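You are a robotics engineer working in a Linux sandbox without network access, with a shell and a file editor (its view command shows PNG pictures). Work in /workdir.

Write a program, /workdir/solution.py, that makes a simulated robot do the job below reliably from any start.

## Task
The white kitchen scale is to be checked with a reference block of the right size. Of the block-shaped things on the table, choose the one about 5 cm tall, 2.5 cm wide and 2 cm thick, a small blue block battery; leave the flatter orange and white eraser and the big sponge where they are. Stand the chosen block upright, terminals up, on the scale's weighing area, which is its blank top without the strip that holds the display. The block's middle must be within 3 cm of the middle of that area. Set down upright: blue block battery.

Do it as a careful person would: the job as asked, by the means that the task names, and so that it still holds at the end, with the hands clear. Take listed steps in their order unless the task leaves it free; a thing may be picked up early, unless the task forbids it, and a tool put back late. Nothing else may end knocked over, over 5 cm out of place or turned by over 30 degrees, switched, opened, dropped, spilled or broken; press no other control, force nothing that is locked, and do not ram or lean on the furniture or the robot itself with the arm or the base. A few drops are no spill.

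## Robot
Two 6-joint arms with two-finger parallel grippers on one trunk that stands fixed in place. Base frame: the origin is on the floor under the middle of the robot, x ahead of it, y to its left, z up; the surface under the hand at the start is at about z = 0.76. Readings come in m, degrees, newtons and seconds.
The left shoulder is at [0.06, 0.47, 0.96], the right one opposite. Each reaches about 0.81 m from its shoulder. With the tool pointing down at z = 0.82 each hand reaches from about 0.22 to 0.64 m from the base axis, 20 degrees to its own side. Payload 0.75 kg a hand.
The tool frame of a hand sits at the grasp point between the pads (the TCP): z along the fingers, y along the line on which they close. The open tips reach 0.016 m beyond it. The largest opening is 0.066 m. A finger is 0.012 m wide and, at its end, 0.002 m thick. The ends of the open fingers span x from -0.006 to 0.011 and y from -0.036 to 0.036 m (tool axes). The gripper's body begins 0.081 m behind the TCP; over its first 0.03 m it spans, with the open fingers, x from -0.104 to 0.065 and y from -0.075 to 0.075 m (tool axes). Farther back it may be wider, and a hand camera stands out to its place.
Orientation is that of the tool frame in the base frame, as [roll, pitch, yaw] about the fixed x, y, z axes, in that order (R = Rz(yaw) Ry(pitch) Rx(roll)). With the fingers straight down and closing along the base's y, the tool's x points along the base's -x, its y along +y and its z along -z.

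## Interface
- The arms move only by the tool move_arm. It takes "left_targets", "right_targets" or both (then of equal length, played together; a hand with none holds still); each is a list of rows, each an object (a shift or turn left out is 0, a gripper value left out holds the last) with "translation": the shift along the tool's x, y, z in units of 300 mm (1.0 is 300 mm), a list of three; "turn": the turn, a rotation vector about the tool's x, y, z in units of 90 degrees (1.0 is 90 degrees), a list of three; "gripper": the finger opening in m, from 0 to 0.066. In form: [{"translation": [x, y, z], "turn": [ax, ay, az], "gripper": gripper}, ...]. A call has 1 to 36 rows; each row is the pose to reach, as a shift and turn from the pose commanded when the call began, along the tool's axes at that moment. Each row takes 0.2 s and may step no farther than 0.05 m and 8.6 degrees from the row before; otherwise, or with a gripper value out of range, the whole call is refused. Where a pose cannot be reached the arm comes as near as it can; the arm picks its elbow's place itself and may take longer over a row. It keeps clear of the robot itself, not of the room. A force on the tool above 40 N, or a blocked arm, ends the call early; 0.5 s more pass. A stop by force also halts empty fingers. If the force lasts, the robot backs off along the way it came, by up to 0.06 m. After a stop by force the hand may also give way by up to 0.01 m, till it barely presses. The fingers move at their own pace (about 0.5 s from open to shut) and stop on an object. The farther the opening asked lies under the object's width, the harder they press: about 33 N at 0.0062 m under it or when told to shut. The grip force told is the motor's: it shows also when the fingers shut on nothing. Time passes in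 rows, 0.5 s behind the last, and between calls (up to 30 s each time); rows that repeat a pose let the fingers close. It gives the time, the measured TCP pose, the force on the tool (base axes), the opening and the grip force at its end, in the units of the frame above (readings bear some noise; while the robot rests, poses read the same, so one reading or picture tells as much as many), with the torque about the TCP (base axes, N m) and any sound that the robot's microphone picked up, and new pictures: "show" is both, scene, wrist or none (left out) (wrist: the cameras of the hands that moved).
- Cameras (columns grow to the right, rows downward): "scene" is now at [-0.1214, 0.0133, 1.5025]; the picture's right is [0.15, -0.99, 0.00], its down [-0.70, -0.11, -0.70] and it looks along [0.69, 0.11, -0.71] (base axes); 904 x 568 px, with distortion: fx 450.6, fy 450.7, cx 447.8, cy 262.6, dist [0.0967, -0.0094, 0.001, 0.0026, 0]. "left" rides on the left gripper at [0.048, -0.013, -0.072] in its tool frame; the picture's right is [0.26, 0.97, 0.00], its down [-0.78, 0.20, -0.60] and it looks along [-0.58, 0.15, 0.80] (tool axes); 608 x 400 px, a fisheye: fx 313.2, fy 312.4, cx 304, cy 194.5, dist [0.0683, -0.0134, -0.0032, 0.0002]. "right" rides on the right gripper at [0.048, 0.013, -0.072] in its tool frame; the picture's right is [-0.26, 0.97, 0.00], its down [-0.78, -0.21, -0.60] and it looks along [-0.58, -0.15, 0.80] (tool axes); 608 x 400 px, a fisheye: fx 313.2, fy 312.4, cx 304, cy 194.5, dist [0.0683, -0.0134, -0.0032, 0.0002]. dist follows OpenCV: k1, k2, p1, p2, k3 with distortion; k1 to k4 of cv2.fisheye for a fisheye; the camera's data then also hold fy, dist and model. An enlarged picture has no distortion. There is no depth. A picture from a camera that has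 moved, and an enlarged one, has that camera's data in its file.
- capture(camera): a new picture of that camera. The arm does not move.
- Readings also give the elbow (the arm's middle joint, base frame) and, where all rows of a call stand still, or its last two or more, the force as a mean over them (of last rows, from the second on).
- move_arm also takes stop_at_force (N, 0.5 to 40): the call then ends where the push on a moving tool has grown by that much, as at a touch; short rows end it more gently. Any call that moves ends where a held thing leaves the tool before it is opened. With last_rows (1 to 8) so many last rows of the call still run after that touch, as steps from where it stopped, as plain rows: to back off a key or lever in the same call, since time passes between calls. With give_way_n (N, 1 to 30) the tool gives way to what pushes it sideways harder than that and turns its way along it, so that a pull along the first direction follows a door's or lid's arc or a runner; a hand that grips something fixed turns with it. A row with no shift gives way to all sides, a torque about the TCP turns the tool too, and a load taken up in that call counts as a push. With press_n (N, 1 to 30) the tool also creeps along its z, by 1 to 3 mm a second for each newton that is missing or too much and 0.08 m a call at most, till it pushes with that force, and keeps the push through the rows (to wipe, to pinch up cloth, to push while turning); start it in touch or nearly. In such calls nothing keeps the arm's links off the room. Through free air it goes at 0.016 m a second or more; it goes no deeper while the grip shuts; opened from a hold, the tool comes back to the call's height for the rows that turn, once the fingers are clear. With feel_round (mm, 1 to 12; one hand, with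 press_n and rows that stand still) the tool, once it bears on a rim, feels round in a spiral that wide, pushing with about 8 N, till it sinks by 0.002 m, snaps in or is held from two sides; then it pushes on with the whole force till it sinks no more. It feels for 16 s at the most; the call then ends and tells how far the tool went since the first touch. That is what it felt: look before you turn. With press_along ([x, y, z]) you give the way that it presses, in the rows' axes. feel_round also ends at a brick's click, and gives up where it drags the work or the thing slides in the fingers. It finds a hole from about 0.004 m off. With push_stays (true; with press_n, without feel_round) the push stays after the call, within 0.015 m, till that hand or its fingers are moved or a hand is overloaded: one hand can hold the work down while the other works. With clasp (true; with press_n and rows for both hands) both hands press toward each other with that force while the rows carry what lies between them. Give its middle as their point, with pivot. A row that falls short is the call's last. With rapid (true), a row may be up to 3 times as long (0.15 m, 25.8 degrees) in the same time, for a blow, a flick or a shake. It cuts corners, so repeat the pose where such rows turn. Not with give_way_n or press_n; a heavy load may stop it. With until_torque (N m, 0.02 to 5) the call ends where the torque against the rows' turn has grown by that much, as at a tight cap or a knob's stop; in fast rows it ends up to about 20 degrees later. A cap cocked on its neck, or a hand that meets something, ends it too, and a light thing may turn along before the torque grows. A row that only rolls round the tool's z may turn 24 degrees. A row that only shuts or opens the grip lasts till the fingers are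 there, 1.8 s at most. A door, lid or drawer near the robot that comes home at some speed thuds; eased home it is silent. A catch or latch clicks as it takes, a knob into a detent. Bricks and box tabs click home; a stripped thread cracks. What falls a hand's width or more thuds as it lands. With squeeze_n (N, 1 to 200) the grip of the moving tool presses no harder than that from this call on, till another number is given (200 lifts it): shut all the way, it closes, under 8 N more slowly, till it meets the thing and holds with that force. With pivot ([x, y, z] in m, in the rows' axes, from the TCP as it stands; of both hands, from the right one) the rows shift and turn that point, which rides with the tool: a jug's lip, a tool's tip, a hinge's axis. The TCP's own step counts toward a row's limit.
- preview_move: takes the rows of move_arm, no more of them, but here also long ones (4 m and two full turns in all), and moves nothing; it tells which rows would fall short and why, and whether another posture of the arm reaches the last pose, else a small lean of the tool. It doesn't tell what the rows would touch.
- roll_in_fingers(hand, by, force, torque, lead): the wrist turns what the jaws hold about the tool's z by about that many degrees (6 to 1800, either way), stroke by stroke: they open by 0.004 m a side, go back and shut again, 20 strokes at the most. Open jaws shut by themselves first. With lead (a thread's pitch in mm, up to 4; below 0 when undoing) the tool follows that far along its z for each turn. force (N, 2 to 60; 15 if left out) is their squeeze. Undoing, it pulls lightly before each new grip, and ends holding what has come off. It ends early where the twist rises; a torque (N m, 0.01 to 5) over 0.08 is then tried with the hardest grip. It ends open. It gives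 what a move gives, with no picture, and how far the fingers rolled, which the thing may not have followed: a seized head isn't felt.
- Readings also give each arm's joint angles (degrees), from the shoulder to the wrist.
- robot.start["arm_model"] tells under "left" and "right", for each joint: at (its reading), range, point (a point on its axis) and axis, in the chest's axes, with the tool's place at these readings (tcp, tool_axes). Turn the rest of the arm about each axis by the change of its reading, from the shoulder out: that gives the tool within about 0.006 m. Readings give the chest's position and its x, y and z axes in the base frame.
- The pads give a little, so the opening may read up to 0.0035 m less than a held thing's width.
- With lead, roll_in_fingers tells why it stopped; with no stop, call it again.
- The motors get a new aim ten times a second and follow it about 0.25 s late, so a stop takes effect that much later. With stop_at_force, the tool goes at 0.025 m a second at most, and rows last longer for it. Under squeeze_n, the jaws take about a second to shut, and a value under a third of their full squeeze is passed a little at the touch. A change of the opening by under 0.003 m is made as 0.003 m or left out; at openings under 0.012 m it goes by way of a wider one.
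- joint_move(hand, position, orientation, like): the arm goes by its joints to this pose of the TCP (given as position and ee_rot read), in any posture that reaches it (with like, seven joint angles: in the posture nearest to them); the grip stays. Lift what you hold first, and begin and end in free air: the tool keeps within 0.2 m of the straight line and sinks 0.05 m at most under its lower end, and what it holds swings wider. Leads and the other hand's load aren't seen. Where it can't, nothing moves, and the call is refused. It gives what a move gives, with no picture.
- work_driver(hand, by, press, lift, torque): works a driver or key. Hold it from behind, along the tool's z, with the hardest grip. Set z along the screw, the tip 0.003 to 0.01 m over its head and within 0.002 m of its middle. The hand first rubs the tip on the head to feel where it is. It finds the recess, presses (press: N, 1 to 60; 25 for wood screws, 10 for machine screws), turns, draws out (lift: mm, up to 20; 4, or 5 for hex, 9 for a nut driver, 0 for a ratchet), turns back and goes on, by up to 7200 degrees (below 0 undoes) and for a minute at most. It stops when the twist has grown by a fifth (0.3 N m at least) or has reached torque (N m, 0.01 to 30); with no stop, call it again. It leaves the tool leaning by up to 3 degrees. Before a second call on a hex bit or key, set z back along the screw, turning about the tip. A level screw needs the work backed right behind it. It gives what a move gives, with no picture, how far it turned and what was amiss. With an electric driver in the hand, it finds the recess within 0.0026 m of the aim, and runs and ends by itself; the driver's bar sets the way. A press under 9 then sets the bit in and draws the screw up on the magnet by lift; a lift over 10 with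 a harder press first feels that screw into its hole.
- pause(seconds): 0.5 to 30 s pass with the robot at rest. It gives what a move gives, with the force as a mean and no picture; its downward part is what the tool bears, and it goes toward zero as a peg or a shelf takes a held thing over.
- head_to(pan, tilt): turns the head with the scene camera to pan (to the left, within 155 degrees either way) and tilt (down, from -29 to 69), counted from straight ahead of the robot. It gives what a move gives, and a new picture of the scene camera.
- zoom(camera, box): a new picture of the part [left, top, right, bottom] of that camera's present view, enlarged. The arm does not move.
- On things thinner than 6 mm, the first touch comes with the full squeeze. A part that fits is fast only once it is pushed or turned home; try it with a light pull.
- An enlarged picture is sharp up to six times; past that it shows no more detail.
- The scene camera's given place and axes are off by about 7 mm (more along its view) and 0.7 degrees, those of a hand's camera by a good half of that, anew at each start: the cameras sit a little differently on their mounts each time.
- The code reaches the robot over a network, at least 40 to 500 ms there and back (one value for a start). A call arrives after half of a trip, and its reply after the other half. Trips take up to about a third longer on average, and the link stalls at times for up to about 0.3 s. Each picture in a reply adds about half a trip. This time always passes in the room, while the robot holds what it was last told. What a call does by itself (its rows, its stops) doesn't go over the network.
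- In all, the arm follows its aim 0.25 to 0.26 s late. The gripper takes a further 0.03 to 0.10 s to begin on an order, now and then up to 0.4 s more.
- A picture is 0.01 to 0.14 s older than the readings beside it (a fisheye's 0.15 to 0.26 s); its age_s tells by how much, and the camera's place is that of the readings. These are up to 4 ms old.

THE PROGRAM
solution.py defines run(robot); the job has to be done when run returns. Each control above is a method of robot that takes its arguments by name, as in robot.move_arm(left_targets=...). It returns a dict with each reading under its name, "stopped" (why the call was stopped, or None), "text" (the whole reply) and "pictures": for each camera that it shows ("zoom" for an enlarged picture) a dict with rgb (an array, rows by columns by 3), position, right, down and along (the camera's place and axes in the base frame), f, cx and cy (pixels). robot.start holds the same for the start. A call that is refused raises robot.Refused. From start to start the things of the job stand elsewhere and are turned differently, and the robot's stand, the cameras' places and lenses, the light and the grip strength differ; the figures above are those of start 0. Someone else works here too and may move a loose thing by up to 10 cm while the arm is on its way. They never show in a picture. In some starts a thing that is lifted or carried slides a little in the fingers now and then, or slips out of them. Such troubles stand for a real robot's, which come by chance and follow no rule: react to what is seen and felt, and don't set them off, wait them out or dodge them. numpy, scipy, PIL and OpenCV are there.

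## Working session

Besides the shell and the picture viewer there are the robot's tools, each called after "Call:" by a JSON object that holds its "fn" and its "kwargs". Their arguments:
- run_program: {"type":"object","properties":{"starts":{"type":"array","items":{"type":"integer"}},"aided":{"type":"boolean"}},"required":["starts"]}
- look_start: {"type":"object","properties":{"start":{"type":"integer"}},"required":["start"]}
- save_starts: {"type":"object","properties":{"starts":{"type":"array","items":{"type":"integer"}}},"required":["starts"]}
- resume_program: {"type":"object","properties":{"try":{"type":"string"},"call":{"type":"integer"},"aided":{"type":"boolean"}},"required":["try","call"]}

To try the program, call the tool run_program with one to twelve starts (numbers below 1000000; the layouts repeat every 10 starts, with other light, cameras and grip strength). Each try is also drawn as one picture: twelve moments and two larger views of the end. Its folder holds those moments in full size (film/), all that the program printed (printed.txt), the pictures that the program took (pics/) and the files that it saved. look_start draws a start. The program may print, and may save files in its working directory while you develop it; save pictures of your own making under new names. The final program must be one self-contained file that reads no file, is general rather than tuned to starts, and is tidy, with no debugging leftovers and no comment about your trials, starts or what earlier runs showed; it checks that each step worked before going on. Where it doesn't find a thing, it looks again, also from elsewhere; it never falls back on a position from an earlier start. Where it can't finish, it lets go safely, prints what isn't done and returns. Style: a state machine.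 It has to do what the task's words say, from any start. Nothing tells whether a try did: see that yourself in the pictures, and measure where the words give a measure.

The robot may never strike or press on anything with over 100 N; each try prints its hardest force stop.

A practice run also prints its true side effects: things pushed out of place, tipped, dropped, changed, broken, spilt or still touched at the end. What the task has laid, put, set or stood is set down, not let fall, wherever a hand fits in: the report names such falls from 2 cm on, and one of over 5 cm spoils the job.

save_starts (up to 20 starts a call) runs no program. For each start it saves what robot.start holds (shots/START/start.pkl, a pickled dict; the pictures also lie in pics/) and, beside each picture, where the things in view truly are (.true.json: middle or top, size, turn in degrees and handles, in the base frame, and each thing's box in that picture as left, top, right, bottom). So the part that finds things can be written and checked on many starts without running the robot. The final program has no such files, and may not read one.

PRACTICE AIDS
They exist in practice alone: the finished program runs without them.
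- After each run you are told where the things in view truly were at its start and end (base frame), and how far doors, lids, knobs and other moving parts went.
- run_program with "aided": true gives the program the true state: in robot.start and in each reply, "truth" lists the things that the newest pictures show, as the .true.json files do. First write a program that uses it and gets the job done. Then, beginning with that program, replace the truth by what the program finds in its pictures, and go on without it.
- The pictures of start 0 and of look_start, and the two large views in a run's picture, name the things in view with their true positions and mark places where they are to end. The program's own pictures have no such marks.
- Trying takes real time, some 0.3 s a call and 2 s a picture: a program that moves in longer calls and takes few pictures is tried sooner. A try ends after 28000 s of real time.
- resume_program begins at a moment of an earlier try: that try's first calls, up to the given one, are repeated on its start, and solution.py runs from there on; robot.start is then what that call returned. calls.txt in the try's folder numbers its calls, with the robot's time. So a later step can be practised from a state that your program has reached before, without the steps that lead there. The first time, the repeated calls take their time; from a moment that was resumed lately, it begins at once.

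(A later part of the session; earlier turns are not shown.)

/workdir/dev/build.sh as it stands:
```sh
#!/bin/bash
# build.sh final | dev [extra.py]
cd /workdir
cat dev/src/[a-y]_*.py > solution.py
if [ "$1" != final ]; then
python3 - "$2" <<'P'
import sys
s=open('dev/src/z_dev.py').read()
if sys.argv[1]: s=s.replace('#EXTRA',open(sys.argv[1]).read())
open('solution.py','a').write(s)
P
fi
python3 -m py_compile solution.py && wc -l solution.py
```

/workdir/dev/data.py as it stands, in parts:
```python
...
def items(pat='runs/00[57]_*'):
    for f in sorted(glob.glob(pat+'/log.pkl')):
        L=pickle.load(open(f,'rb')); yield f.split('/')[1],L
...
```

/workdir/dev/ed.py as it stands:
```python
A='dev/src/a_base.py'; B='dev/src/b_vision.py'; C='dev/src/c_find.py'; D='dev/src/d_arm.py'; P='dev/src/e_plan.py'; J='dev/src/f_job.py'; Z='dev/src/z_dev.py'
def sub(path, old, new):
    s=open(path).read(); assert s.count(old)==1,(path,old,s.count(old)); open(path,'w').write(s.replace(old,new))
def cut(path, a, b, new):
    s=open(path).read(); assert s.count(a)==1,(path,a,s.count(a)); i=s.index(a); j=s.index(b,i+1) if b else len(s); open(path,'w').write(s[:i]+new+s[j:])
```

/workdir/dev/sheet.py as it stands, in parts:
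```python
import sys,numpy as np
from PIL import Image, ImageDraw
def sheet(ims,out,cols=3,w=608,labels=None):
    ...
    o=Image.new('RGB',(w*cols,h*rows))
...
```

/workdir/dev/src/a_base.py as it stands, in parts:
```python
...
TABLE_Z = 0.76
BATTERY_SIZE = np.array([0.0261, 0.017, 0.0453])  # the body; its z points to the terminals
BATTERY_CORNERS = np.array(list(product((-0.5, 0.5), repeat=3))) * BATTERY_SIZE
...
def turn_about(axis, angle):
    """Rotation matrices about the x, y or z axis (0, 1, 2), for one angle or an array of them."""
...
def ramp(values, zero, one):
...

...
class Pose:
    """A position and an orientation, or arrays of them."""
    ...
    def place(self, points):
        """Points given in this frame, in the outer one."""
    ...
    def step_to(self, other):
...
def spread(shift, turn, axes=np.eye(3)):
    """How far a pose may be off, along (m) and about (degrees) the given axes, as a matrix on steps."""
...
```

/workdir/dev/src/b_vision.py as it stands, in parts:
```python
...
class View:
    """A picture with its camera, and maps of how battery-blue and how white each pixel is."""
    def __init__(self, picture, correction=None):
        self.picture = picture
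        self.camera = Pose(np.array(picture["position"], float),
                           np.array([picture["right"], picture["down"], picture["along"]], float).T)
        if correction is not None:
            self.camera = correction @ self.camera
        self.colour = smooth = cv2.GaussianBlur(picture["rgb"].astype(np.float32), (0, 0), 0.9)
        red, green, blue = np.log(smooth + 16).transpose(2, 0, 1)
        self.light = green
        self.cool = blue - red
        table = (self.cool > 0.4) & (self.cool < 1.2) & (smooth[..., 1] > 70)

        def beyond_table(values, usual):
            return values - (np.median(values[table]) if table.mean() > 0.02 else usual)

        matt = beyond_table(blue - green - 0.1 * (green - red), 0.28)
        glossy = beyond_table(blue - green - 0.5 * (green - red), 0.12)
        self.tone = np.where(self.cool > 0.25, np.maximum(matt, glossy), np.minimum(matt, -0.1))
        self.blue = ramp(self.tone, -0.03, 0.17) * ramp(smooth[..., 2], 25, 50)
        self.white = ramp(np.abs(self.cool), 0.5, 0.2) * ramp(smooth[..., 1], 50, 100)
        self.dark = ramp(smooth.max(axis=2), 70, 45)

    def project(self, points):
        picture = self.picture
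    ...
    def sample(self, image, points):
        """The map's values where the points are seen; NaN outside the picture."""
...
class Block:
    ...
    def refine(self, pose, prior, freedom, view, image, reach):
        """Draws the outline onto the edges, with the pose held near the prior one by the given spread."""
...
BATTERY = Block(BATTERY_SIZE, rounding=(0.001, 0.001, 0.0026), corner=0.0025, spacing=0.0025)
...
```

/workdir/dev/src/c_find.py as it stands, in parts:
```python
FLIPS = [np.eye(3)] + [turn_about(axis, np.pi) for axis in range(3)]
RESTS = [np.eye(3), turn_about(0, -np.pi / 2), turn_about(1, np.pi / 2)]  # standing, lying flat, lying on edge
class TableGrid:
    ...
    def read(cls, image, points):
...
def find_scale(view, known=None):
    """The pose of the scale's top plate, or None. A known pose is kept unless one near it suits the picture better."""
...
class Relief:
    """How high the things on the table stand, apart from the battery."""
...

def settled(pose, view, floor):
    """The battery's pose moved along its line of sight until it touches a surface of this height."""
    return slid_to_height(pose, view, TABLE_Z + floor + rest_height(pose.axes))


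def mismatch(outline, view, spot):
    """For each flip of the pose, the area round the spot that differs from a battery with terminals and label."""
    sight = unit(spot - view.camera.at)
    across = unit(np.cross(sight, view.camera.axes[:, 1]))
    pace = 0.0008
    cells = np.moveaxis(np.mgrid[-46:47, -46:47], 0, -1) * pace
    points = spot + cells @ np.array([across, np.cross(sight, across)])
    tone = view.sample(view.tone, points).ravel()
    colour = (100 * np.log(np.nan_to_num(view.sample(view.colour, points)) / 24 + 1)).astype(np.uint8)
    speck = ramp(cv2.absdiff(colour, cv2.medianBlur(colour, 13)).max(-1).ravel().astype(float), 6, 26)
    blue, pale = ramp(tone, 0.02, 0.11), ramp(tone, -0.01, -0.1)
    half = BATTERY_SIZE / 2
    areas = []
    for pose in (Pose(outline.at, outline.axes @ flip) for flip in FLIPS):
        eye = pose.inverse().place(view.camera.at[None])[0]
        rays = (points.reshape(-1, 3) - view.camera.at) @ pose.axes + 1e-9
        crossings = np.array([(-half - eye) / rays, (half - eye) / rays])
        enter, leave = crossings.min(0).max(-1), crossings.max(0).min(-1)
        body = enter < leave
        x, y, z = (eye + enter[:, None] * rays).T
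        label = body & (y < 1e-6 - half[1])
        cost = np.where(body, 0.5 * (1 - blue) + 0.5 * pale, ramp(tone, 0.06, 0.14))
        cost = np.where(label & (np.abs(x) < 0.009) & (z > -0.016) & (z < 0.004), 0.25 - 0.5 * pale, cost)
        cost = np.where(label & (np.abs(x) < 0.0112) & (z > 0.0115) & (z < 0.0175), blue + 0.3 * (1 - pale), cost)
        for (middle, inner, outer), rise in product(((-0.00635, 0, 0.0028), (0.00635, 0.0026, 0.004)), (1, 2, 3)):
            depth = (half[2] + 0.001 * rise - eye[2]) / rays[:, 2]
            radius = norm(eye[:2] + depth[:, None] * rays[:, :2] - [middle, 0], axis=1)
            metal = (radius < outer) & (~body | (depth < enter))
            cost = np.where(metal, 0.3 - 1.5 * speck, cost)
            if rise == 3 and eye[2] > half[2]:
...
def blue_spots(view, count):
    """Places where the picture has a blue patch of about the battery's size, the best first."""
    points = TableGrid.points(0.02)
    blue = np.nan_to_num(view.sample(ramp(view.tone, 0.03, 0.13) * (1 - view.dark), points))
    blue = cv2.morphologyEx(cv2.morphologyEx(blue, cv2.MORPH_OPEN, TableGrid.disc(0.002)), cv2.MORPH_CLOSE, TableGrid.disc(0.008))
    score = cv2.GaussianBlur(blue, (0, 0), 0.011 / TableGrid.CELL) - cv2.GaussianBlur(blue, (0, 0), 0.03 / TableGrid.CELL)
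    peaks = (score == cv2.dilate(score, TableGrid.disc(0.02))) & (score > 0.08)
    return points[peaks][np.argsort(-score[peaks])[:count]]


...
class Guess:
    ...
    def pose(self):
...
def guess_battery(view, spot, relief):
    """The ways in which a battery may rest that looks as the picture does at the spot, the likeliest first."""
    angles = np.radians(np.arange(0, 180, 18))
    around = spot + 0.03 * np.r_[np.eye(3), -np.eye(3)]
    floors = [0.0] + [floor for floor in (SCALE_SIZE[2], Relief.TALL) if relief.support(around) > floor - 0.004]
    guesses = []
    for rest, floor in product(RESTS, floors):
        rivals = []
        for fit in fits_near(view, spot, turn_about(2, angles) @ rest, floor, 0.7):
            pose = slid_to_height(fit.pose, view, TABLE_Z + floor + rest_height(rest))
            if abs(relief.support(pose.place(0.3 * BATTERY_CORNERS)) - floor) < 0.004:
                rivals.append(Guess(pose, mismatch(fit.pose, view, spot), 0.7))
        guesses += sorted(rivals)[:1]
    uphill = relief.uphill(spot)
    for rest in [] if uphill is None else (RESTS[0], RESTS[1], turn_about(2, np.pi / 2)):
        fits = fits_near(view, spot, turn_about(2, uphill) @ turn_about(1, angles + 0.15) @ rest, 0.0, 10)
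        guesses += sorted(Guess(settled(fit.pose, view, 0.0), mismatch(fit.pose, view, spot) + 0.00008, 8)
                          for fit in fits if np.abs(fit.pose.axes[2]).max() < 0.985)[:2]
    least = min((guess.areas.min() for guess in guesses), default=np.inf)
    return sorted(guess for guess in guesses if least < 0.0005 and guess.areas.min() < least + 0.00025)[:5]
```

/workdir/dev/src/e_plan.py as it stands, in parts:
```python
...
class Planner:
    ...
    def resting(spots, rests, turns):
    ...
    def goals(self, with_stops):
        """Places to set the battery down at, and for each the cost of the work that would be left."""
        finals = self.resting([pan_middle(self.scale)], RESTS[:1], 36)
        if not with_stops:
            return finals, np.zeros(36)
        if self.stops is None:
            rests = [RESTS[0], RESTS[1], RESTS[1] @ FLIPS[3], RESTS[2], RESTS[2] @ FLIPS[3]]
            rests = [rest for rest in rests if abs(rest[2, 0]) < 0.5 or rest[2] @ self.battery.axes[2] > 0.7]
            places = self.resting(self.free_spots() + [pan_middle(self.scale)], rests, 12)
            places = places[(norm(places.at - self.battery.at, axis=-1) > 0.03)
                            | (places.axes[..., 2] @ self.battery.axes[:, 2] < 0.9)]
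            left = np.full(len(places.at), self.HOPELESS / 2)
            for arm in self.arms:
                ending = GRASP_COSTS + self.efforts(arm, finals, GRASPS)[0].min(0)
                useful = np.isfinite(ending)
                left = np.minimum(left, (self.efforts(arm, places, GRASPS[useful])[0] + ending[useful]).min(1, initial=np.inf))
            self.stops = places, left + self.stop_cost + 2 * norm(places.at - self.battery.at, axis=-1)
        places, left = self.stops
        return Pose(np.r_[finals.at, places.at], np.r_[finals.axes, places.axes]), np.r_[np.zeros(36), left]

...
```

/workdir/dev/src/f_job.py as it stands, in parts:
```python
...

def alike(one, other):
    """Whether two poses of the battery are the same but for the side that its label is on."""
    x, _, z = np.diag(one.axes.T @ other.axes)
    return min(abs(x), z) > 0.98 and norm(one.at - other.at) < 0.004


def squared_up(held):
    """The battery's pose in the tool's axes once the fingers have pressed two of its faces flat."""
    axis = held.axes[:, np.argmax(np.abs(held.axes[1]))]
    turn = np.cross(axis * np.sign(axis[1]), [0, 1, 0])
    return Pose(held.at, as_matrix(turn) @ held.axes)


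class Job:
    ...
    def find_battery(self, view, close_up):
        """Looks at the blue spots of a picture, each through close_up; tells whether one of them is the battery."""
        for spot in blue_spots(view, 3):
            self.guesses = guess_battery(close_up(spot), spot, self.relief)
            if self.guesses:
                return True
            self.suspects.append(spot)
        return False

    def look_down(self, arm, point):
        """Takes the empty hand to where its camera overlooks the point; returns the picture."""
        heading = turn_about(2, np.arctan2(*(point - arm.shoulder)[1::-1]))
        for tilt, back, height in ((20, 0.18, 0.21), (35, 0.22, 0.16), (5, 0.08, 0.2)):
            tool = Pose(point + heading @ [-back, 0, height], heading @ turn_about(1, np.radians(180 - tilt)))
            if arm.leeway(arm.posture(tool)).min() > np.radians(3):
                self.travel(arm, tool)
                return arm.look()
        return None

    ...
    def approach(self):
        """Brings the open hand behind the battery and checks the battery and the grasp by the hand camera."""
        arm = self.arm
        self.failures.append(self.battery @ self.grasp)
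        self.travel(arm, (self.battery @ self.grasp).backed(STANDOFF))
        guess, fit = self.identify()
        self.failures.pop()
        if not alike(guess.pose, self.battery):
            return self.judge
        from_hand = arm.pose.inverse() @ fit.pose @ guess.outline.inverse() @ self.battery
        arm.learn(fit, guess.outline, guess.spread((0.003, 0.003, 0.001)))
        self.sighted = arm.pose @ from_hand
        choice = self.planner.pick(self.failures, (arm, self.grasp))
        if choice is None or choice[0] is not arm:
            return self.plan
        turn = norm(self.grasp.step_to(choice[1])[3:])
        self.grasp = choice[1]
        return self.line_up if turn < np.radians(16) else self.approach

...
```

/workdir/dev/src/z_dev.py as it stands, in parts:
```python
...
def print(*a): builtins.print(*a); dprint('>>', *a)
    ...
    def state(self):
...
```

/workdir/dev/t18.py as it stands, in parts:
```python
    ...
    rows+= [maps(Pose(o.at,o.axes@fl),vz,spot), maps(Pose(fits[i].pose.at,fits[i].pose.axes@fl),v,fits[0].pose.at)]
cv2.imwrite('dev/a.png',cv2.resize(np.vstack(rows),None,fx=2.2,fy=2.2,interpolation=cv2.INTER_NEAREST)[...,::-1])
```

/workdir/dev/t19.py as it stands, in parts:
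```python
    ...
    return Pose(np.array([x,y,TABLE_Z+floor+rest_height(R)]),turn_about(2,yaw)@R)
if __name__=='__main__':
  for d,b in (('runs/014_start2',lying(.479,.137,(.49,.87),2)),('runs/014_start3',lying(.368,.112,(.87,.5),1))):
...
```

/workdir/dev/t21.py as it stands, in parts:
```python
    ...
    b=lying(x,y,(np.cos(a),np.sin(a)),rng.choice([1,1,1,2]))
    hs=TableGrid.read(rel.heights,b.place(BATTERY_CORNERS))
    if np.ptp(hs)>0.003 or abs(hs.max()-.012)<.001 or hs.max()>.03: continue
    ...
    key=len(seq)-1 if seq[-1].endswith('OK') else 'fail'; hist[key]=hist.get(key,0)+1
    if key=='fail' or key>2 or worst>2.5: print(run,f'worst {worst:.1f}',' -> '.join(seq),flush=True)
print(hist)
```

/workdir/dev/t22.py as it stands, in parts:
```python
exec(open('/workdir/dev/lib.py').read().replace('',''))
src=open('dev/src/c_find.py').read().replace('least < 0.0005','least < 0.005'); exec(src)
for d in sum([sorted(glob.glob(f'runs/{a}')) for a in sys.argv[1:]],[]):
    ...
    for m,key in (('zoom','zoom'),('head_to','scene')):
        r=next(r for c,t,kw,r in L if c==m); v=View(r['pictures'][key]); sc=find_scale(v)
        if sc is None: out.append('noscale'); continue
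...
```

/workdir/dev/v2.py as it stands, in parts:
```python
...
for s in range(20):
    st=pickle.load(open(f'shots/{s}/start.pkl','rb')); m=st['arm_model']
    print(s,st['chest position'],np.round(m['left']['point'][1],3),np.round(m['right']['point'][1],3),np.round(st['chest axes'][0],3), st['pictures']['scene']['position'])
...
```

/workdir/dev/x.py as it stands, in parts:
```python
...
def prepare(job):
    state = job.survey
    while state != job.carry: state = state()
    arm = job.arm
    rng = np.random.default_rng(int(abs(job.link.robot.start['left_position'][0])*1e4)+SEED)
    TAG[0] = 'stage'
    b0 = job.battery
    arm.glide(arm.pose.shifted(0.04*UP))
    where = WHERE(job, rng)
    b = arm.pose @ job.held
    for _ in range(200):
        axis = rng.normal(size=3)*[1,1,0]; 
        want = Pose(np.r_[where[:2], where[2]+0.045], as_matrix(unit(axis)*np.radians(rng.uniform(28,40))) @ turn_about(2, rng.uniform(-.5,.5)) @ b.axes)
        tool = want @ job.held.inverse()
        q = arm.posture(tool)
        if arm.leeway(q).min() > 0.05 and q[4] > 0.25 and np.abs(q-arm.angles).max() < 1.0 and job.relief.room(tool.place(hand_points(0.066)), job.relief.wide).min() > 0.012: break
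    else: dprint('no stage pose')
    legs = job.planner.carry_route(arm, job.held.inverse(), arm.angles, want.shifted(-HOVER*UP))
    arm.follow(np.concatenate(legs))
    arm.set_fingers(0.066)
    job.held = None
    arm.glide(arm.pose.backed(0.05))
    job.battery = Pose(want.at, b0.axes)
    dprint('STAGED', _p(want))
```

View /workdir/dev/b.png

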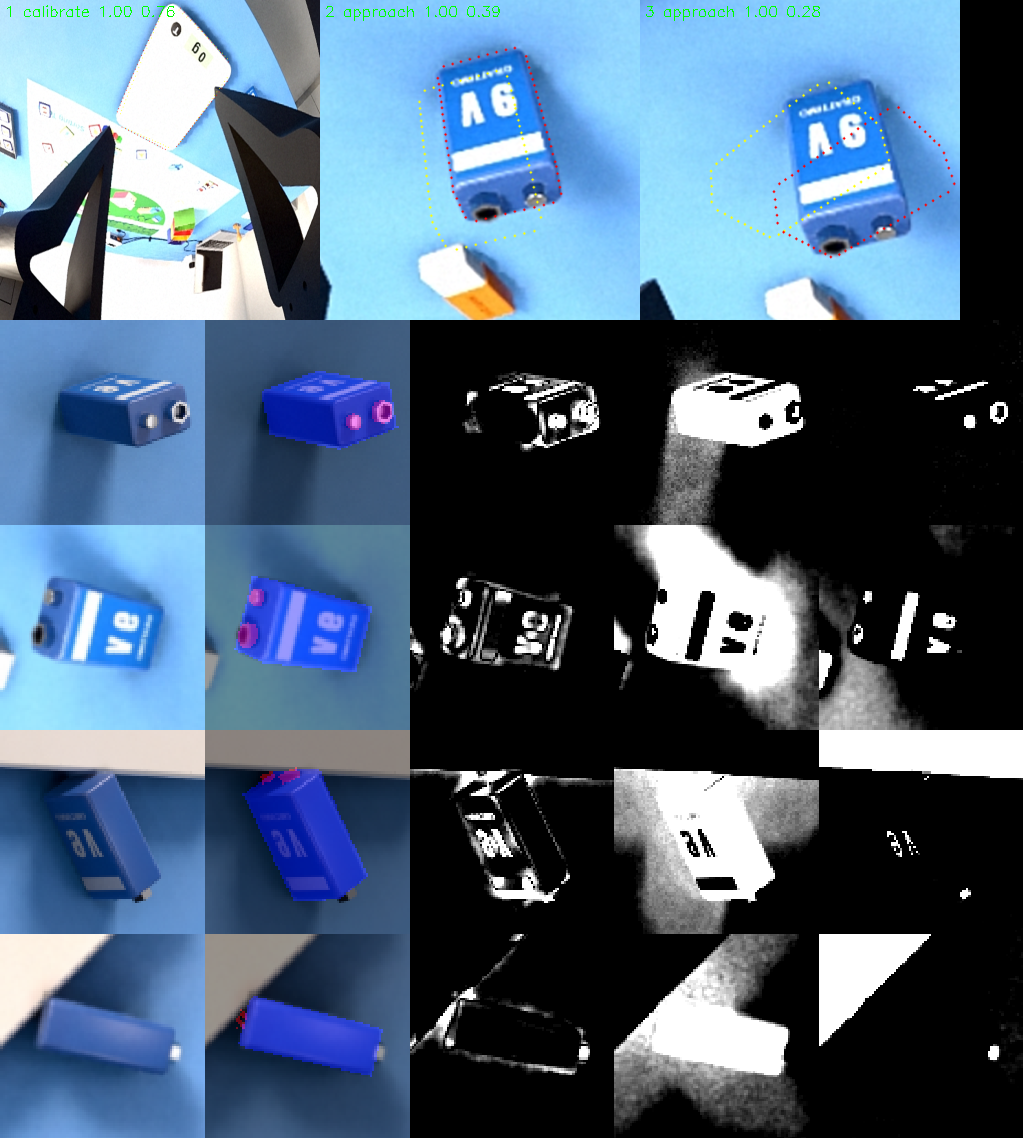

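Call:
{"fn": "save_starts", "kwargs": {"starts": [100,101,102,103,104,105,106,107,108,109,110,111,112,113,114,115,116,117,118,119]}}

```text
shots/100: start.pkl, pics/000_scene.true.json, pics/000_right.true.json, pics/000_left.true.json
shots/101: start.pkl, pics/000_scene.true.json, pics/000_right.true.json, pics/000_left.true.json
shots/102: start.pkl, pics/000_scene.true.json, pics/000_right.true.json, pics/000_left.true.json
shots/103: start.pkl, pics/000_scene.true.json, pics/000_right.true.json, pics/000_left.true.json
shots/104: start.pkl, pics/000_scene.true.json, pics/000_right.true.json, pics/000_left.true.json
shots/105: start.pkl, pics/000_scene.true.json, pics/000_right.true.json, pics/000_left.true.json
shots/106: start.pkl, pics/000_scene.true.json, pics/000_right.true.json, pics/000_left.true.json
shots/107: start.pkl, pics/000_scene.true.json, pics/000_right.true.json, pics/000_left.true.json
shots/108: start.pkl, pics/000_scene.true.json, pics/000_right.true.json, pics/000_left.true.json
shots/109: start.pkl, pics/000_scene.true.json, pics/000_right.true.json, pics/000_left.true.json
shots/110: start.pkl, pics/000_scene.true.json, pics/000_right.true.json, pics/000_left.true.json
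shots/111: start.pkl, pics/000_scene.true.json, pics/000_right.true.json, pics/000_left.true.json
shots/112: start.pkl, pics/000_scene.true.json, pics/000_right.true.json, pics/000_left.true.json
shots/113: start.pkl, pics/000_scene.true.json, pics/000_right.true.json, pics/000_left.true.json
shots/114: start.pkl, pics/000_scene.true.json, pics/000_right.true.json, pics/000_left.true.json
shots/115: start.pkl, pics/000_scene.true.json, pics/000_right.true.json, pics/000_left.true.json
shots/116: start.pkl, pics/000_scene.true.json, pics/000_right.true.json, pics/000_left.true.json
shots/117: start.pkl, pics/000_scene.true.json, pics/000_right.true.json, pics/000_left.true.json
shots/118: start.pkl, pics/000_scene.true.json, pics/000_right.true.json, pics/000_left.true.json
shots/119: start.pkl, pics/000_scene.true.json, pics/000_right.true.json, pics/000_left.true.json
```

Call:
{"fn": "save_starts", "kwargs": {"starts": [120,121,122,123,124,125,126,127,128,129,130,131,132,133,134,135,136,137,138,139]}}

```text
shots/120: start.pkl, pics/000_scene.true.json, pics/000_right.true.json, pics/000_left.true.json
shots/121: start.pkl, pics/000_scene.true.json, pics/000_right.true.json, pics/000_left.true.json
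shots/122: start.pkl, pics/000_scene.true.json, pics/000_right.true.json, pics/000_left.true.json
shots/123: start.pkl, pics/000_scene.true.json, pics/000_right.true.json, pics/000_left.true.json
shots/124: start.pkl, pics/000_scene.true.json, pics/000_right.true.json, pics/000_left.true.json
shots/125: start.pkl, pics/000_scene.true.json, pics/000_right.true.json, pics/000_left.true.json
shots/126: start.pkl, pics/000_scene.true.json, pics/000_right.true.json, pics/000_left.true.json
shots/127: start.pkl, pics/000_scene.true.json, pics/000_right.true.json, pics/000_left.true.json
shots/128: start.pkl, pics/000_scene.true.json, pics/000_right.true.json, pics/000_left.true.json
shots/129: start.pkl, pics/000_scene.true.json, pics/000_right.true.json, pics/000_left.true.json
shots/130: start.pkl, pics/000_scene.true.json, pics/000_right.true.json, pics/000_left.true.json
shots/131: start.pkl, pics/000_scene.true.json, pics/000_right.true.json, pics/000_left.true.json
shots/132: start.pkl, pics/000_scene.true.json, pics/000_right.true.json, pics/000_left.true.json
shots/133: start.pkl, pics/000_scene.true.json, pics/000_right.true.json, pics/000_left.true.json
shots/134: start.pkl, pics/000_scene.true.json, pics/000_right.true.json, pics/000_left.true.json
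shots/135: start.pkl, pics/000_scene.true.json, pics/000_right.true.json, pics/000_left.true.json
shots/136: start.pkl, pics/000_scene.true.json, pics/000_right.true.json, pics/000_left.true.json
shots/137: start.pkl, pics/000_scene.true.json, pics/000_right.true.json, pics/000_left.true.json
shots/138: start.pkl, pics/000_scene.true.json, pics/000_right.true.json, pics/000_left.true.json
shots/139: start.pkl, pics/000_scene.true.json, pics/000_right.true.json, pics/000_left.true.json
```

```bash
cd /workdir && cat dev/data.py; ls shots/100 shots/100/pics; python3 -c "
import json,glob
for f in sorted(glob.glob('shots/100/pics/*.true.json')):
    j=json.load(open(f)); j=j if isinstance(j,list) else j.get('things',j); print(f,[o for o in j if 'block' in o['name']])"
```

```text
import pickle,glob,numpy as np
def items(pat='runs/00[57]_*'):
    for f in sorted(glob.glob(pat+'/log.pkl')):
        L=pickle.load(open(f,'rb')); yield f.split('/')[1],L
def truth(r,name='block battery'): return next((o for o in r.get('truth',[]) if o['name']==name),None)
shots/100:
pics
start.pkl

shots/100/pics:
000_left.json
000_left.png
000_left.true.json
000_right.json
000_right.png
000_right.true.json
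000_scene.json
000_scene.png
000_scene.true.json
shots/100/pics/000_left.true.json [{'name': 'block battery', 'centre': [0.379, 0.098, 0.784], 'size': [0.026, 0.018, 0.048], 'yaw': -36.0, 'tilt': 0, 'foot_top_z': [0.76, 0.808], 'box': [233, 60, 268, 103]}]
shots/100/pics/000_right.true.json [{'name': 'block battery', 'centre': [0.379, 0.098, 0.784], 'size': [0.026, 0.018, 0.048], 'yaw': -36.0, 'tilt': 0, 'foot_top_z': [0.76, 0.808], 'box': [462, 72, 499, 107]}]
shots/100/pics/000_scene.true.json [{'name': 'block battery', 'centre': [0.379, 0.098, 0.784], 'size': [0.026, 0.018, 0.048], 'yaw': -36.0, 'tilt': 0, 'foot_top_z': [0.76, 0.808], 'box': [396, 227, 411, 249]}]
```

```bash
cd /workdir && cat > dev/t23.py <<'EOF'
exec(open('/workdir/dev/lib.py').read())
import json
def shot_views():
    for d in sorted(glob.glob('shots/*'),key=lambda s:int(s[6:])):
        st=pickle.load(open(d+'/start.pkl','rb'))
        for cam in ('scene','left','right'):
            j=json.load(open(f'{d}/pics/000_{cam}.true.json')); j=j if isinstance(j,list) else j.get('things',j)
            b=next((o for o in j if o['name']=='block battery'),None)
            if b: yield d[6:]+cam[0], st['pictures'][cam], b
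if __name__=='__main__':
    ims=[]
    for n,p,b in shot_views():
        if n[-1]!='l' or int(n[:-1])<100: continue
        v=View(p); x0,y0,x1,y1=b['box']; c=((x0+x1)/2,(y0+y1)/2)
        crop=lambda a: cv2.resize(cv2.getRectSubPix(a,(80,80),c),(100,100))
        g=np.dstack([crop(v.blue*255).astype(np.uint8)]*3)
        im=np.hstack([crop(p['rgb']),g]); cv2.putText(im,n,(104,10),0,.35,(0,255,0),1); ims.append(im)
    while len(ims)%6: ims.append(ims[0]*0)
    cv2.imwrite('dev/a.png',np.vstack([np.hstack(ims[i:i+6]) for i in range(0,len(ims),6)])[...,::-1])
EOF
python3 dev/t23.py
```

```text
Traceback (most recent call last):
  File "/workdir/dev/t23.py", line 14, in <module>
    v=View(p); x0,y0,x1,y1=b['box']; c=((x0+x1)/2,(y0+y1)/2)
                           ~^^^^^^^
KeyError: 'box'
```

```bash
cd /workdir && sed -i "s/            if b: yield/            if b and 'box' in b: yield/" dev/t23.py && python3 dev/t23.py && echo ok
```

```text
ok
```

View /workdir/dev/a.png

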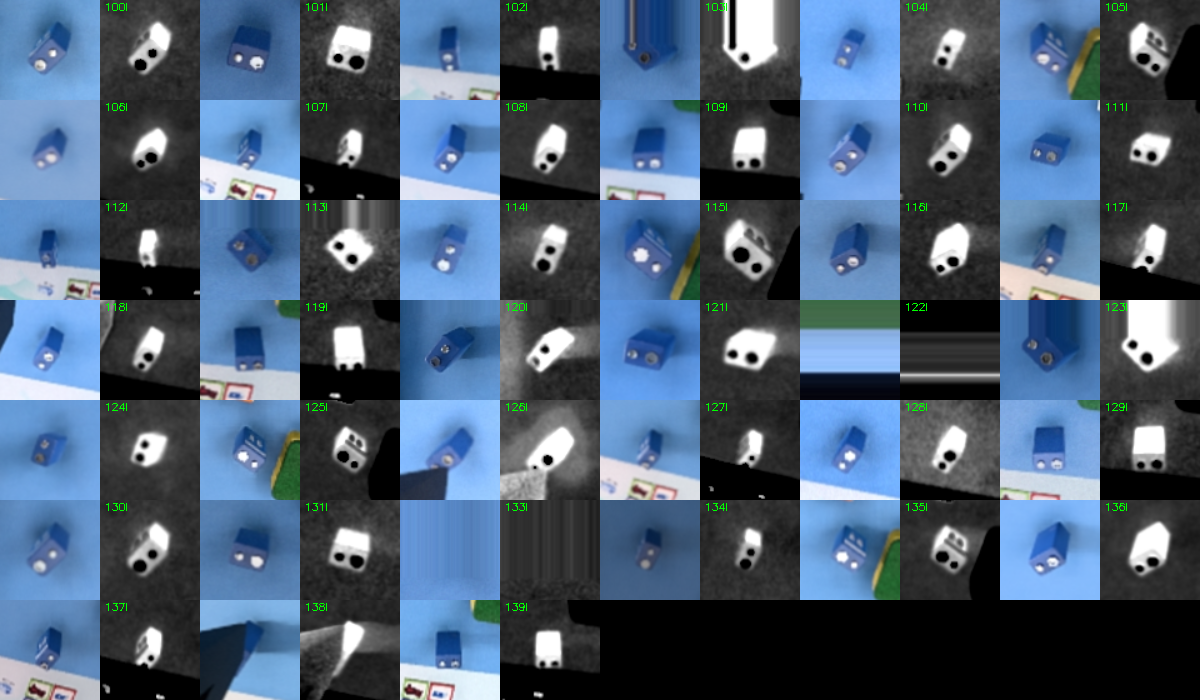

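```bash
cd /workdir && cat > dev/t24.py <<'EOF'
exec(open('/workdir/dev/lib.py').read())
# labelled set: (name, picture, camera, pose)
S=[]
for d in sorted(glob.glob('runs/01[1-5]_start*')):
    L=pickle.load(open(d+'/log.pkl','rb')); F=pickle.load(open(d+'/fits.pkl','rb'))
    if d.endswith('013_start6'): continue
    best={}
    for f in F:
        if f[1]=='bat' and (f[2] not in best or f[10]>best[f[2]][10]): best[f[2]]=f
    cnt={}
    for k,(tag,kind,_,cat,cax,pat,pax,fat,fax,seen,m) in best.items():
        if m<0.6 and not d.endswith('015_start14'): continue
        cnt[tag]=cnt.get(tag,0)+1
        if cnt[tag]>2: continue
        S.append((f'{d[5:]}:{k}:{tag}',list(L[k][3]['pictures'].values())[0],Pose(cat,cax),Pose(fat,fax)))
    n=0
    for k,(m,t,kw,r) in enumerate(L):
        if m!='zoom' or t!='survey': continue
        p=r['pictures']['zoom']
        if p['f']<1500: vb=p; continue
        n+=1
        if n>2: break
        v=View(vb); rel=Relief(v,find_scale(v)); z=View(p); G=guess_battery(z,blue_spots(v,3)[0],rel)
        if not G: continue
        f=BATTERY.refine(G[0].outline,G[0].outline,spread(.02,1),z,z.blue,.004)
        S.append((f'{d[5:]}:{k}:scene',p,z.camera,f.pose))
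pickle.dump([(n,p,(c.at,c.axes),(q.at,q.axes)) for n,p,c,q in S],open('/tmp/lab.pkl','wb')); print(len(S))
EOF
python3 dev/t24.py; cat > dev/t25.py <<'EOF'
exec(open('/workdir/dev/lib.py').read())
import matplotlib; matplotlib.use('Agg'); import matplotlib.pyplot as plt
EOF
python3 dev/t25.py 2>&1 | tail -1
cat > dev/t25.py <<'EOF'
exec(open('/workdir/dev/lib.py').read())
S=pickle.load(open('/tmp/lab.pkl','rb'))
want=['015_start14:10','015_start2:32','015_start2:','014_start2:37','013_start1:30','012_start9:10','013_start0:32','012_start4:10','015_start15:10','015_start10:10','015_start8:10','014_start7:10']
ims=[]
for w in want:
    c=[s for s in S if s[0].startswith(w)]
    if not c: continue
    n,p,cam,q=c[-1] if w.endswith(':') else c[0]
    v=View(p); v.camera=Pose(*cam); q=Pose(*q)
    def hull(s): 
        m=np.zeros(v.light.shape,np.uint8); cv2.fillConvexPoly(m,cv2.convexHull(v.project(q.place(BATTERY_CORNERS*s)).astype(np.int32)),1); return m>0
    ins,out=hull(.85),hull(2.6)&~hull(1.2)
    r,g,b=np.log(v.colour+16).transpose(2,0,1)
    im=np.zeros((2,150,300,3),np.uint8)
    for m,col in ((out,(0,255,0)),(ins,(255,60,60))):
        for i,(x,y) in enumerate((((g-3.5)/2.2,(b-g)),((g-r)/1.2,(b-g)))):
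            X=np.clip(x[m]*300,0,299).astype(int); Y=np.clip(149-y[m]*170,0,149).astype(int); im[i][Y,X]=col
    im=np.vstack(im); im[[0,150]]=90; im[:,0]=90; cv2.putText(im,n,(4,12),0,.4,(255,255,255),1); ims.append(im)
while len(ims)%4: ims.append(ims[0]*0)
cv2.imwrite('dev/a.png',np.vstack([np.hstack(ims[i:i+4]) for i in range(0,len(ims),4)])[...,::-1])
EOF
python3 dev/t25.py && echo ok
```

```text
256
ModuleNotFoundError: No module named 'matplotlib'
ok
```

View /workdir/dev/a.png

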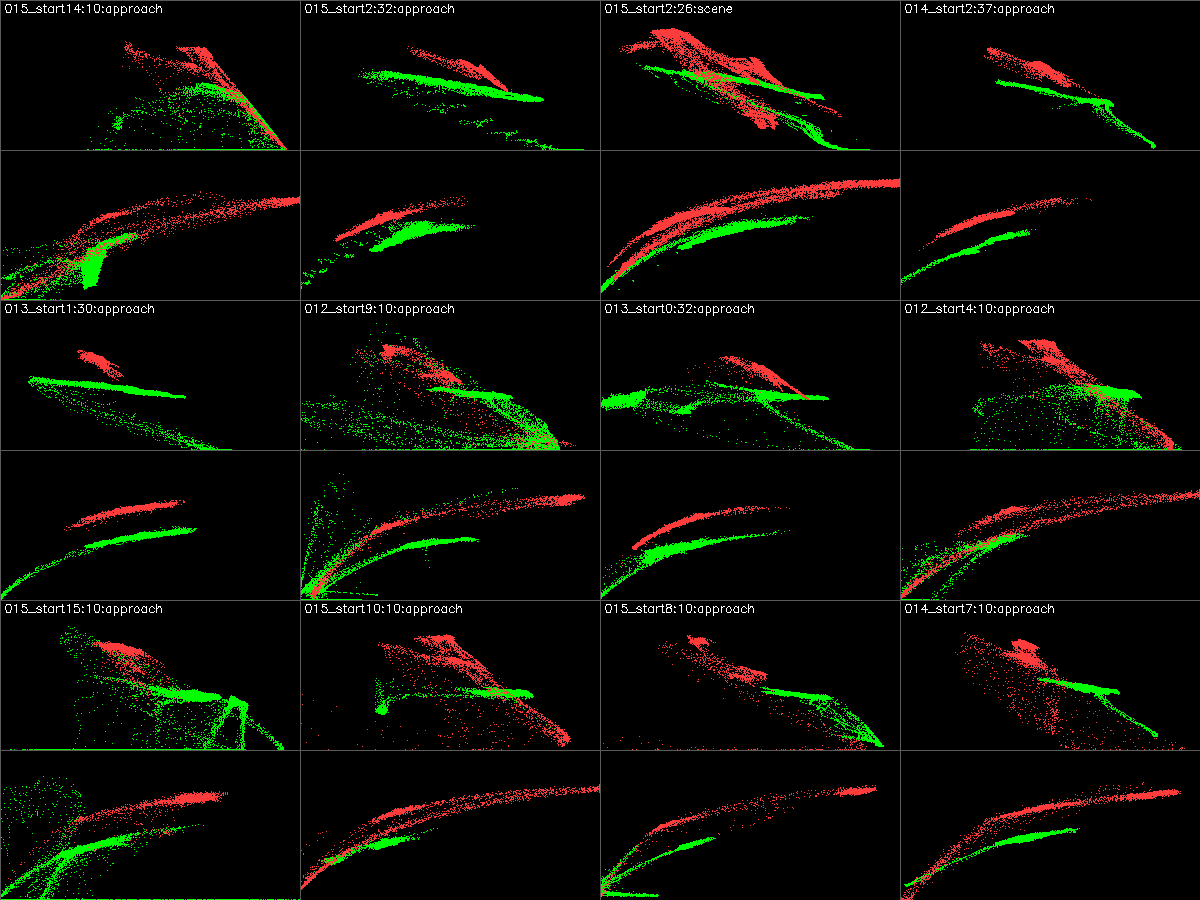

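```bash
cd /workdir && cat > dev/t26.py <<'EOF'
exec(open('/workdir/dev/lib.py').read())
S=pickle.load(open('/tmp/lab.pkl','rb')); R={}
for n,p,cam,q in S:
    v=View(p); v.camera=Pose(*cam); q=Pose(*q)
    f=BATTERY.refine(q,q,spread(.003,2),v,v.blue,.003); a=mismatch(f.pose,v,q.at); k=a.argmin()
    other=a[[1,2]].min() if k in(0,3) else a[[0,3]].min()
    R.setdefault(n.split(':')[-1],[]).append((f.matched,a.min()*1e6,(other-a.min())*1e6,norm(q.step_to(f.pose)[:3])*1e3,n,k))
for t,r in R.items():
    A=np.array([x[:4] for x in r]); print(t,len(r),'matched',np.percentile(A[:,0]*100,[0,10,50]),'area',np.percentile(A[:,1],[50,90,100]),'margin',np.percentile(A[:,2],[0,10,50]),'shift',np.percentile(A[:,3],[50,100]), min(r)[4])
print([ (x[4],round(x[0],2),round(x[1]),round(x[2]),int(x[5])) for r in R.values() for x in r if x[4].startswith(('015_start14','015_start2:26','015_start2:32'))])
EOF
python3 dev/t26.py; cp -r dev/src /tmp/src_before; cat > /tmp/e7.py <<'EOF'
exec(open('dev/ed.py').read())
cut(B,'''        table = (self.cool > 0.4)''','''        self.white =''','''        table = (self.cool > 0.4) & (self.cool < 1.2) & (smooth[..., 1] > 70)

        def beyond(values, reference, usual):
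            return values - (np.median(values[reference]) if reference.mean() > 0.01 else usual)

        matt = beyond(blue - green - 0.1 * (green - red), table, 0.28)
        glossy = beyond(blue - green - 0.5 * (green - red), table, 0.12)
        self.tone = np.where(self.cool > 0.25, np.maximum(matt, glossy), np.minimum(matt, -0.1))
        # From sheen to deep shade the table's colour keeps to one curve; the battery's lies on its violet side.
        curve = 0.52 * (1 - np.exp(-np.maximum(green - red, 0) / 0.38))
        violet = beyond(blue - green - curve, table & (smooth[..., 2] < 245), 0.0)
        self.blue = ramp(violet, -0.01, 0.13) * ramp(self.cool, 0.15, 0.3) * ramp(smooth[..., 2], 25, 50)
''')
cut(C,'''    tone = view.sample(view.tone, points).ravel()''','''    half = BATTERY_SIZE / 2''','''    colour = (100 * np.log(np.nan_to_num(view.sample(view.colour, points)) / 24 + 1)).astype(np.uint8)
    speck = ramp(cv2.absdiff(colour, cv2.medianBlur(colour, 13)).max(-1).ravel().astype(float), 6, 26)
    marks = ramp(cv2.morphologyEx(colour[..., 0], cv2.MORPH_TOPHAT, np.ones((11, 11))).ravel().astype(float), 20, 45)
    pale = np.maximum(ramp(view.sample(view.tone, points).ravel(), -0.01, -0.1), marks)
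    blue = ramp(view.sample(view.blue, points).ravel(), 0.3, 0.8) * (1 - marks)
''')
sub(C,"0.5 * pale, ramp(tone, 0.06, 0.14))","0.5 * pale, blue ** 2)")
sub(C,"ramp(view.tone, 0.03, 0.13) * (1 - view.dark)","ramp(view.blue, 0.3, 0.8) * (1 - view.dark)")
EOF
python3 /tmp/e7.py; python3 dev/t26.py
```

```text
approach 41 matched [38.7 79.5 92.7] area [ -23.1   87.6 1006.8] margin [  2.9  45.6 128.3] shift [0.2 1.2] 015_start14:10:approach
line_up 41 matched [77.7 84.3 91.5] area [-25.9  90.5 262. ] margin [  7.5  22.5 145.4] shift [0.2 1.1] 011_start9:12:line_up
grip 48 matched [69.2 75.1 82.6] area [272.1 812.7 877.4] margin [  4.9  18.4 106.5] shift [0.2 2.4] 012_start11:17:grip
carry 48 matched [73.3 78.4 90.4] area [ 289.2  653.4 1156.8] margin [ 1.7  8.9 74.9] shift [0.2 0.9] 011_start9:21:carry
set_down 30 matched [68.6 76.2 88.5] area [ 220.3  541.5 1180.9] margin [ 1.9  6.8 78.2] shift [0.2 1.5] 013_start0:93:set_down
scene 48 matched [51.1 77.3 94.6] area [ -9.1  56.4 406.3] margin [  0.8  39.8 127.5] shift [0.1 0.6] 014_start6:26:scene
[('015_start14:10:approach', np.float64(0.39), 1007, 260, 3), ('015_start2:32:approach', np.float64(0.76), 293, 16, 3), ('015_start14:5:scene', np.float64(0.88), -15, 181, 3), ('015_start2:26:scene', np.float64(0.74), 406, 45, 2)]
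approach 41 matched [83.3 88.9 95.5] area [ 34.8 122.7 151.4] margin [  4.9  44.5 140.8] shift [0.2 2.8] 011_start9:10:approach
line_up 41 matched [78.6 87.4 95.5] area [ 25.3 133.4 139.4] margin [  9.5  21.6 154.5] shift [0.2 1.1] 011_start9:12:line_up
grip 48 matched [72.  76.  88.9] area [ 70.3 212.8 506.7] margin [  5.   17.8 130.7] shift [0.2 1.5] 013_start0:15:grip
carry 48 matched [70.5 79.8 90. ] area [132.4 234.5 659.1] margin [ 0.2  8.7 89.9] shift [0.2 0.9] 011_start1:21:carry
set_down 30 matched [70.  81.6 89.5] area [113.1 197.6 442. ] margin [ 3.2  4.4 96.3] shift [0.2 2.8] 013_start0:93:set_down
scene 48 matched [53.8 81.1 96.1] area [103.1 137.8 178.2] margin [  1.7  40.5 141.9] shift [0.2 0.8] 014_start6:26:scene
[('015_start14:10:approach', np.float64(0.84), 151, 235, 3), ('015_start2:32:approach', np.float64(0.97), 119, 5, 3), ('015_start14:5:scene', np.float64(0.8), 71, 175, 3), ('015_start2:26:scene', np.float64(0.89), 177, 65, 3)]
```

```bash
cd /workdir && cat > dev/t27.py <<'EOF'
__name__='x'
exec(open('/workdir/dev/t23.py').read())
import re
exec(re.sub(r'least < 0\.000\d+','least < 0.005',open('dev/src/c_find.py').read()))
def rest(p): return ['edge','flat','up'][np.abs(p.axes[2]).argmax()]+('!' if p.axes[2,2]<-.7 else '')+('~' if np.abs(p.axes[2]).max()<.99 else '')
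T=[];Fa=[];bad=[]
for i,(n,p,b) in enumerate(x for x in shot_views() if x[0][-1]=='s'):
    if i%2!=int(sys.argv[1]): continue
    v=View(p); sc=find_scale(v)
    if sc is None: bad.append(n+' noscale'); continue
    rel=Relief(v,sc); found=False
    for j,spot in enumerate(blue_spots(v,3)):
        G=guess_battery(v,spot,rel); true=norm(spot[:2]-b['centre'][:2])<.035
        if true and G:
            found=True; T.append(G[0].areas.min()*1e6)
            if j or rest(G[0].pose)!='up': bad.append(f'{n} rank{j} {rest(G[0].pose)} {T[-1]:.0f}')
        elif G: Fa.append((round(G[0].areas.min()*1e6),n,np.round(spot[:2]*1e3).astype(int).tolist()))
    if not found: bad.append(n+' miss')
print('true',np.percentile(T,[0,50,90,100]),'false',sorted(Fa)[:5],'\n',bad)
EOF
(python3 dev/t27.py 0 > /tmp/o1 & python3 dev/t27.py 1 > /tmp/o2; wait); cat /tmp/o1 /tmp/o2; python3 dev/t22.py '012_start[279]' '013_start6'; (python3 dev/t17.py '015_start*' > /tmp/o1 & python3 dev/t17.py '014_start[267]' '013_start1' > /tmp/o2; wait); cat /tmp/o1 /tmp/o2 | grep -v "T0.802\| 5 T" | cut -c1-150
```

```text
true [ 55.9 106.8 158.5 193.5] false [(282, '18s', [552, -132]), (291, '112s', [568, -240]), (291, '132s', [548, -236]), (293, '102s', [558, -238]), (314, '0s', [552, -132])] 
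 ['16s rank0 up! 104', '106s rank0 up! 110', '108s rank0 up! 82', '118s rank0 up! 109', '122s rank0 up! 96', '128s rank0 up! 91', '136s rank0 up! 119', '138s rank0 up! 87']
true [ 40.1 121.4 158.7 217.9] false [(266, '139s', [564, -236]), (305, '125s', [548, -234]), (313, '115s', [578, -244]), (317, '111s', [562, -120]), (324, '19s', [552, -236])] 
 ['1s rank0 up! 131', '15s rank0 up! 207', '117s rank0 flat 131', '119s rank0 flat 119', '129s rank0 up! 120', '139s rank0 up! 123']
012_start2 [514, 118]:17 [554, -230]:294 - - || [514, 118]:91 [554, -230]:369 ||
012_start7 [514, 210]:31 [560, -190]:456 - [642, -470]:493 [744, -468]:776 || [522, 214]:178 [560, -190]:553 - ||
012_start9 [510, 178]:27 [558, -254]:278 - || [510, 178]:186 [560, -254]:356 ||
013_start6 [456, 96]:61 [556, -232]:250 [642, -506]:388 - - || [456, 98]:98 [556, -232]:317 ||
015_start10 26 T0.769 t90 1.2s: edge773 58 | flat768 59
015_start15 26 T0.769 t90 2.9s: flat768 127 | flat774~103 290 | edge773 364 | flat784~121 374
015_start2 26 T0.773 t90 3.0s: edge773 163 | edge780~71 322 | flat782~46 343 | flat780~61 359 | flat768 378
015_start3 28 T0.773 t90 1.3s: edge773 101 | flat768 137
015_start8 26 T0.784 t0 3.5s: up783 127 | edge773 278
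014_start2 26 T0.773 t90 1.1s: edge773 79 | up!783 100 | flat768 328
014_start2 34 T0.773 t90 1.6s: edge773 78 | up!783 166 | flat768 316
014_start2 67 T0.773 t90 1.3s: edge773 94
014_start6 26 T0.787 t90 2.0s: edge791 138 | flat786 149
014_start7 26 T0.787 t90 3.1s: flat786 99 | edge791 129 | flat773~87 138 | edge776~87 180 | edge781~108 199
014_start7 83 T0.787 t90 2.2s: flat786 103
013_start1 28 T0.773 t90 1.3s: edge773 117 | flat768 198
013_start1 59 T0.773 t90 1.7s: edge773 22
```

```bash
cd /workdir && cat > /tmp/e8.py <<'EOF'
exec(open('dev/ed.py').read())
sub(C,"least < 0.0005 and","least < 0.0004 and")
cut(J,'''        for spot in blue_spots(view, 3):
            self.guesses''','''    def look_down''','''        found = []
        for spot in blue_spots(view, 3):
            self.suspects.append(spot)
            guesses = guess_battery(close_up(spot), spot, self.relief)
            found += [guesses] if guesses else []
            if guesses and guesses[0].areas.min() < 0.0002:
                break
        self.guesses = min(found, key=min, default=[])
        return bool(found)

''')
cut(P,'''            rests = [RESTS[0], RESTS[1], RESTS[1]''','''            places = self.resting(self.free''','''            rests = RESTS + [rest @ FLIPS[3] for rest in RESTS[1:]]
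            if self.battery.axes[2, 2] < -0.7:
                rests.append(FLIPS[1])
''')
sub(P,"(places.axes[..., 2] @ self.battery.axes[:, 2] < 0.9)]","~alike_axes(places.axes, self.battery.axes)]")
cut(J,'def alike(','def squared_up','')
sub(J,"if not alike(guess.pose, self.battery):","if not alike_axes(guess.pose.axes, self.battery.axes) or norm(guess.pose.at - self.battery.at) > 0.004:")
sub(C,'def settled(','''def alike_axes(one, other):
    """Whether two orientations of the battery are the same but for the side that its label is on."""
    cosines = (one * other).sum(-2)
    return np.minimum(np.abs(cosines[..., 0]), cosines[..., 2]) > 0.97


def settled(''')
# offline planner test: also upside down
sub('dev/t21.py',"    hs=TableGrid","    if n%3==0: b=Pose(np.r_[b.at[:2],TABLE_Z+.0226],turn_about(2,a)@FLIPS[1])\n    if n%6==0: b=Pose(np.r_[scale.at[:2]+[.02,0],b.at[2]],b.axes)\n    hs=TableGrid")
sub('dev/t21.py',"key>2 or","key>3 or")
EOF
python3 /tmp/e8.py; (python3 dev/t21.py 3 18 014_start2 014_start4 > /tmp/o1 & python3 dev/t21.py 4 18 014_start3 014_start7 > /tmp/o2; wait); cat /tmp/o1 /tmp/o2 | cut -c1-250
```

```text
{2: 17, 1: 19}
{2: 18, 1: 18}
```

```bash
cd /workdir && python3 - <<'EOF'
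exec(open('dev/ed.py').read())
sub('dev/x_drop.py',"    while state != job.carry: state = state()\n","""    while state != job.carry:
        try: state = state()
        except Setback as e: print('pre-stage setback', e); state = job.recover
""")
sub('dev/x_drop.py',"axis = rng.normal(size=3)*[1,1,0]; ","axis = AXIS(job, rng)")
sub('dev/x_drop.py',"where[2]+0.045","where[2]+0.03")
EOF
cat > dev/x1.py <<'EOF'
SEED=3
def AXIS(job, rng): return job.scale.axes[:,0] + 0.3*rng.normal(size=3)*[1,1,0]   # leans towards the scale
def WHERE(job, rng):
    p = job.scale.at + job.scale.axes @ [rng.uniform(-0.02, 0.07), 0.085 + rng.uniform(0.010, 0.022), 0]
    return np.r_[p[:2], TABLE_Z + 0.006]
EOF
cat dev/x1.py dev/x_drop.py > dev/x.py; dev/build.sh dev dev/x.py
```

```text
1405 solution.py
```

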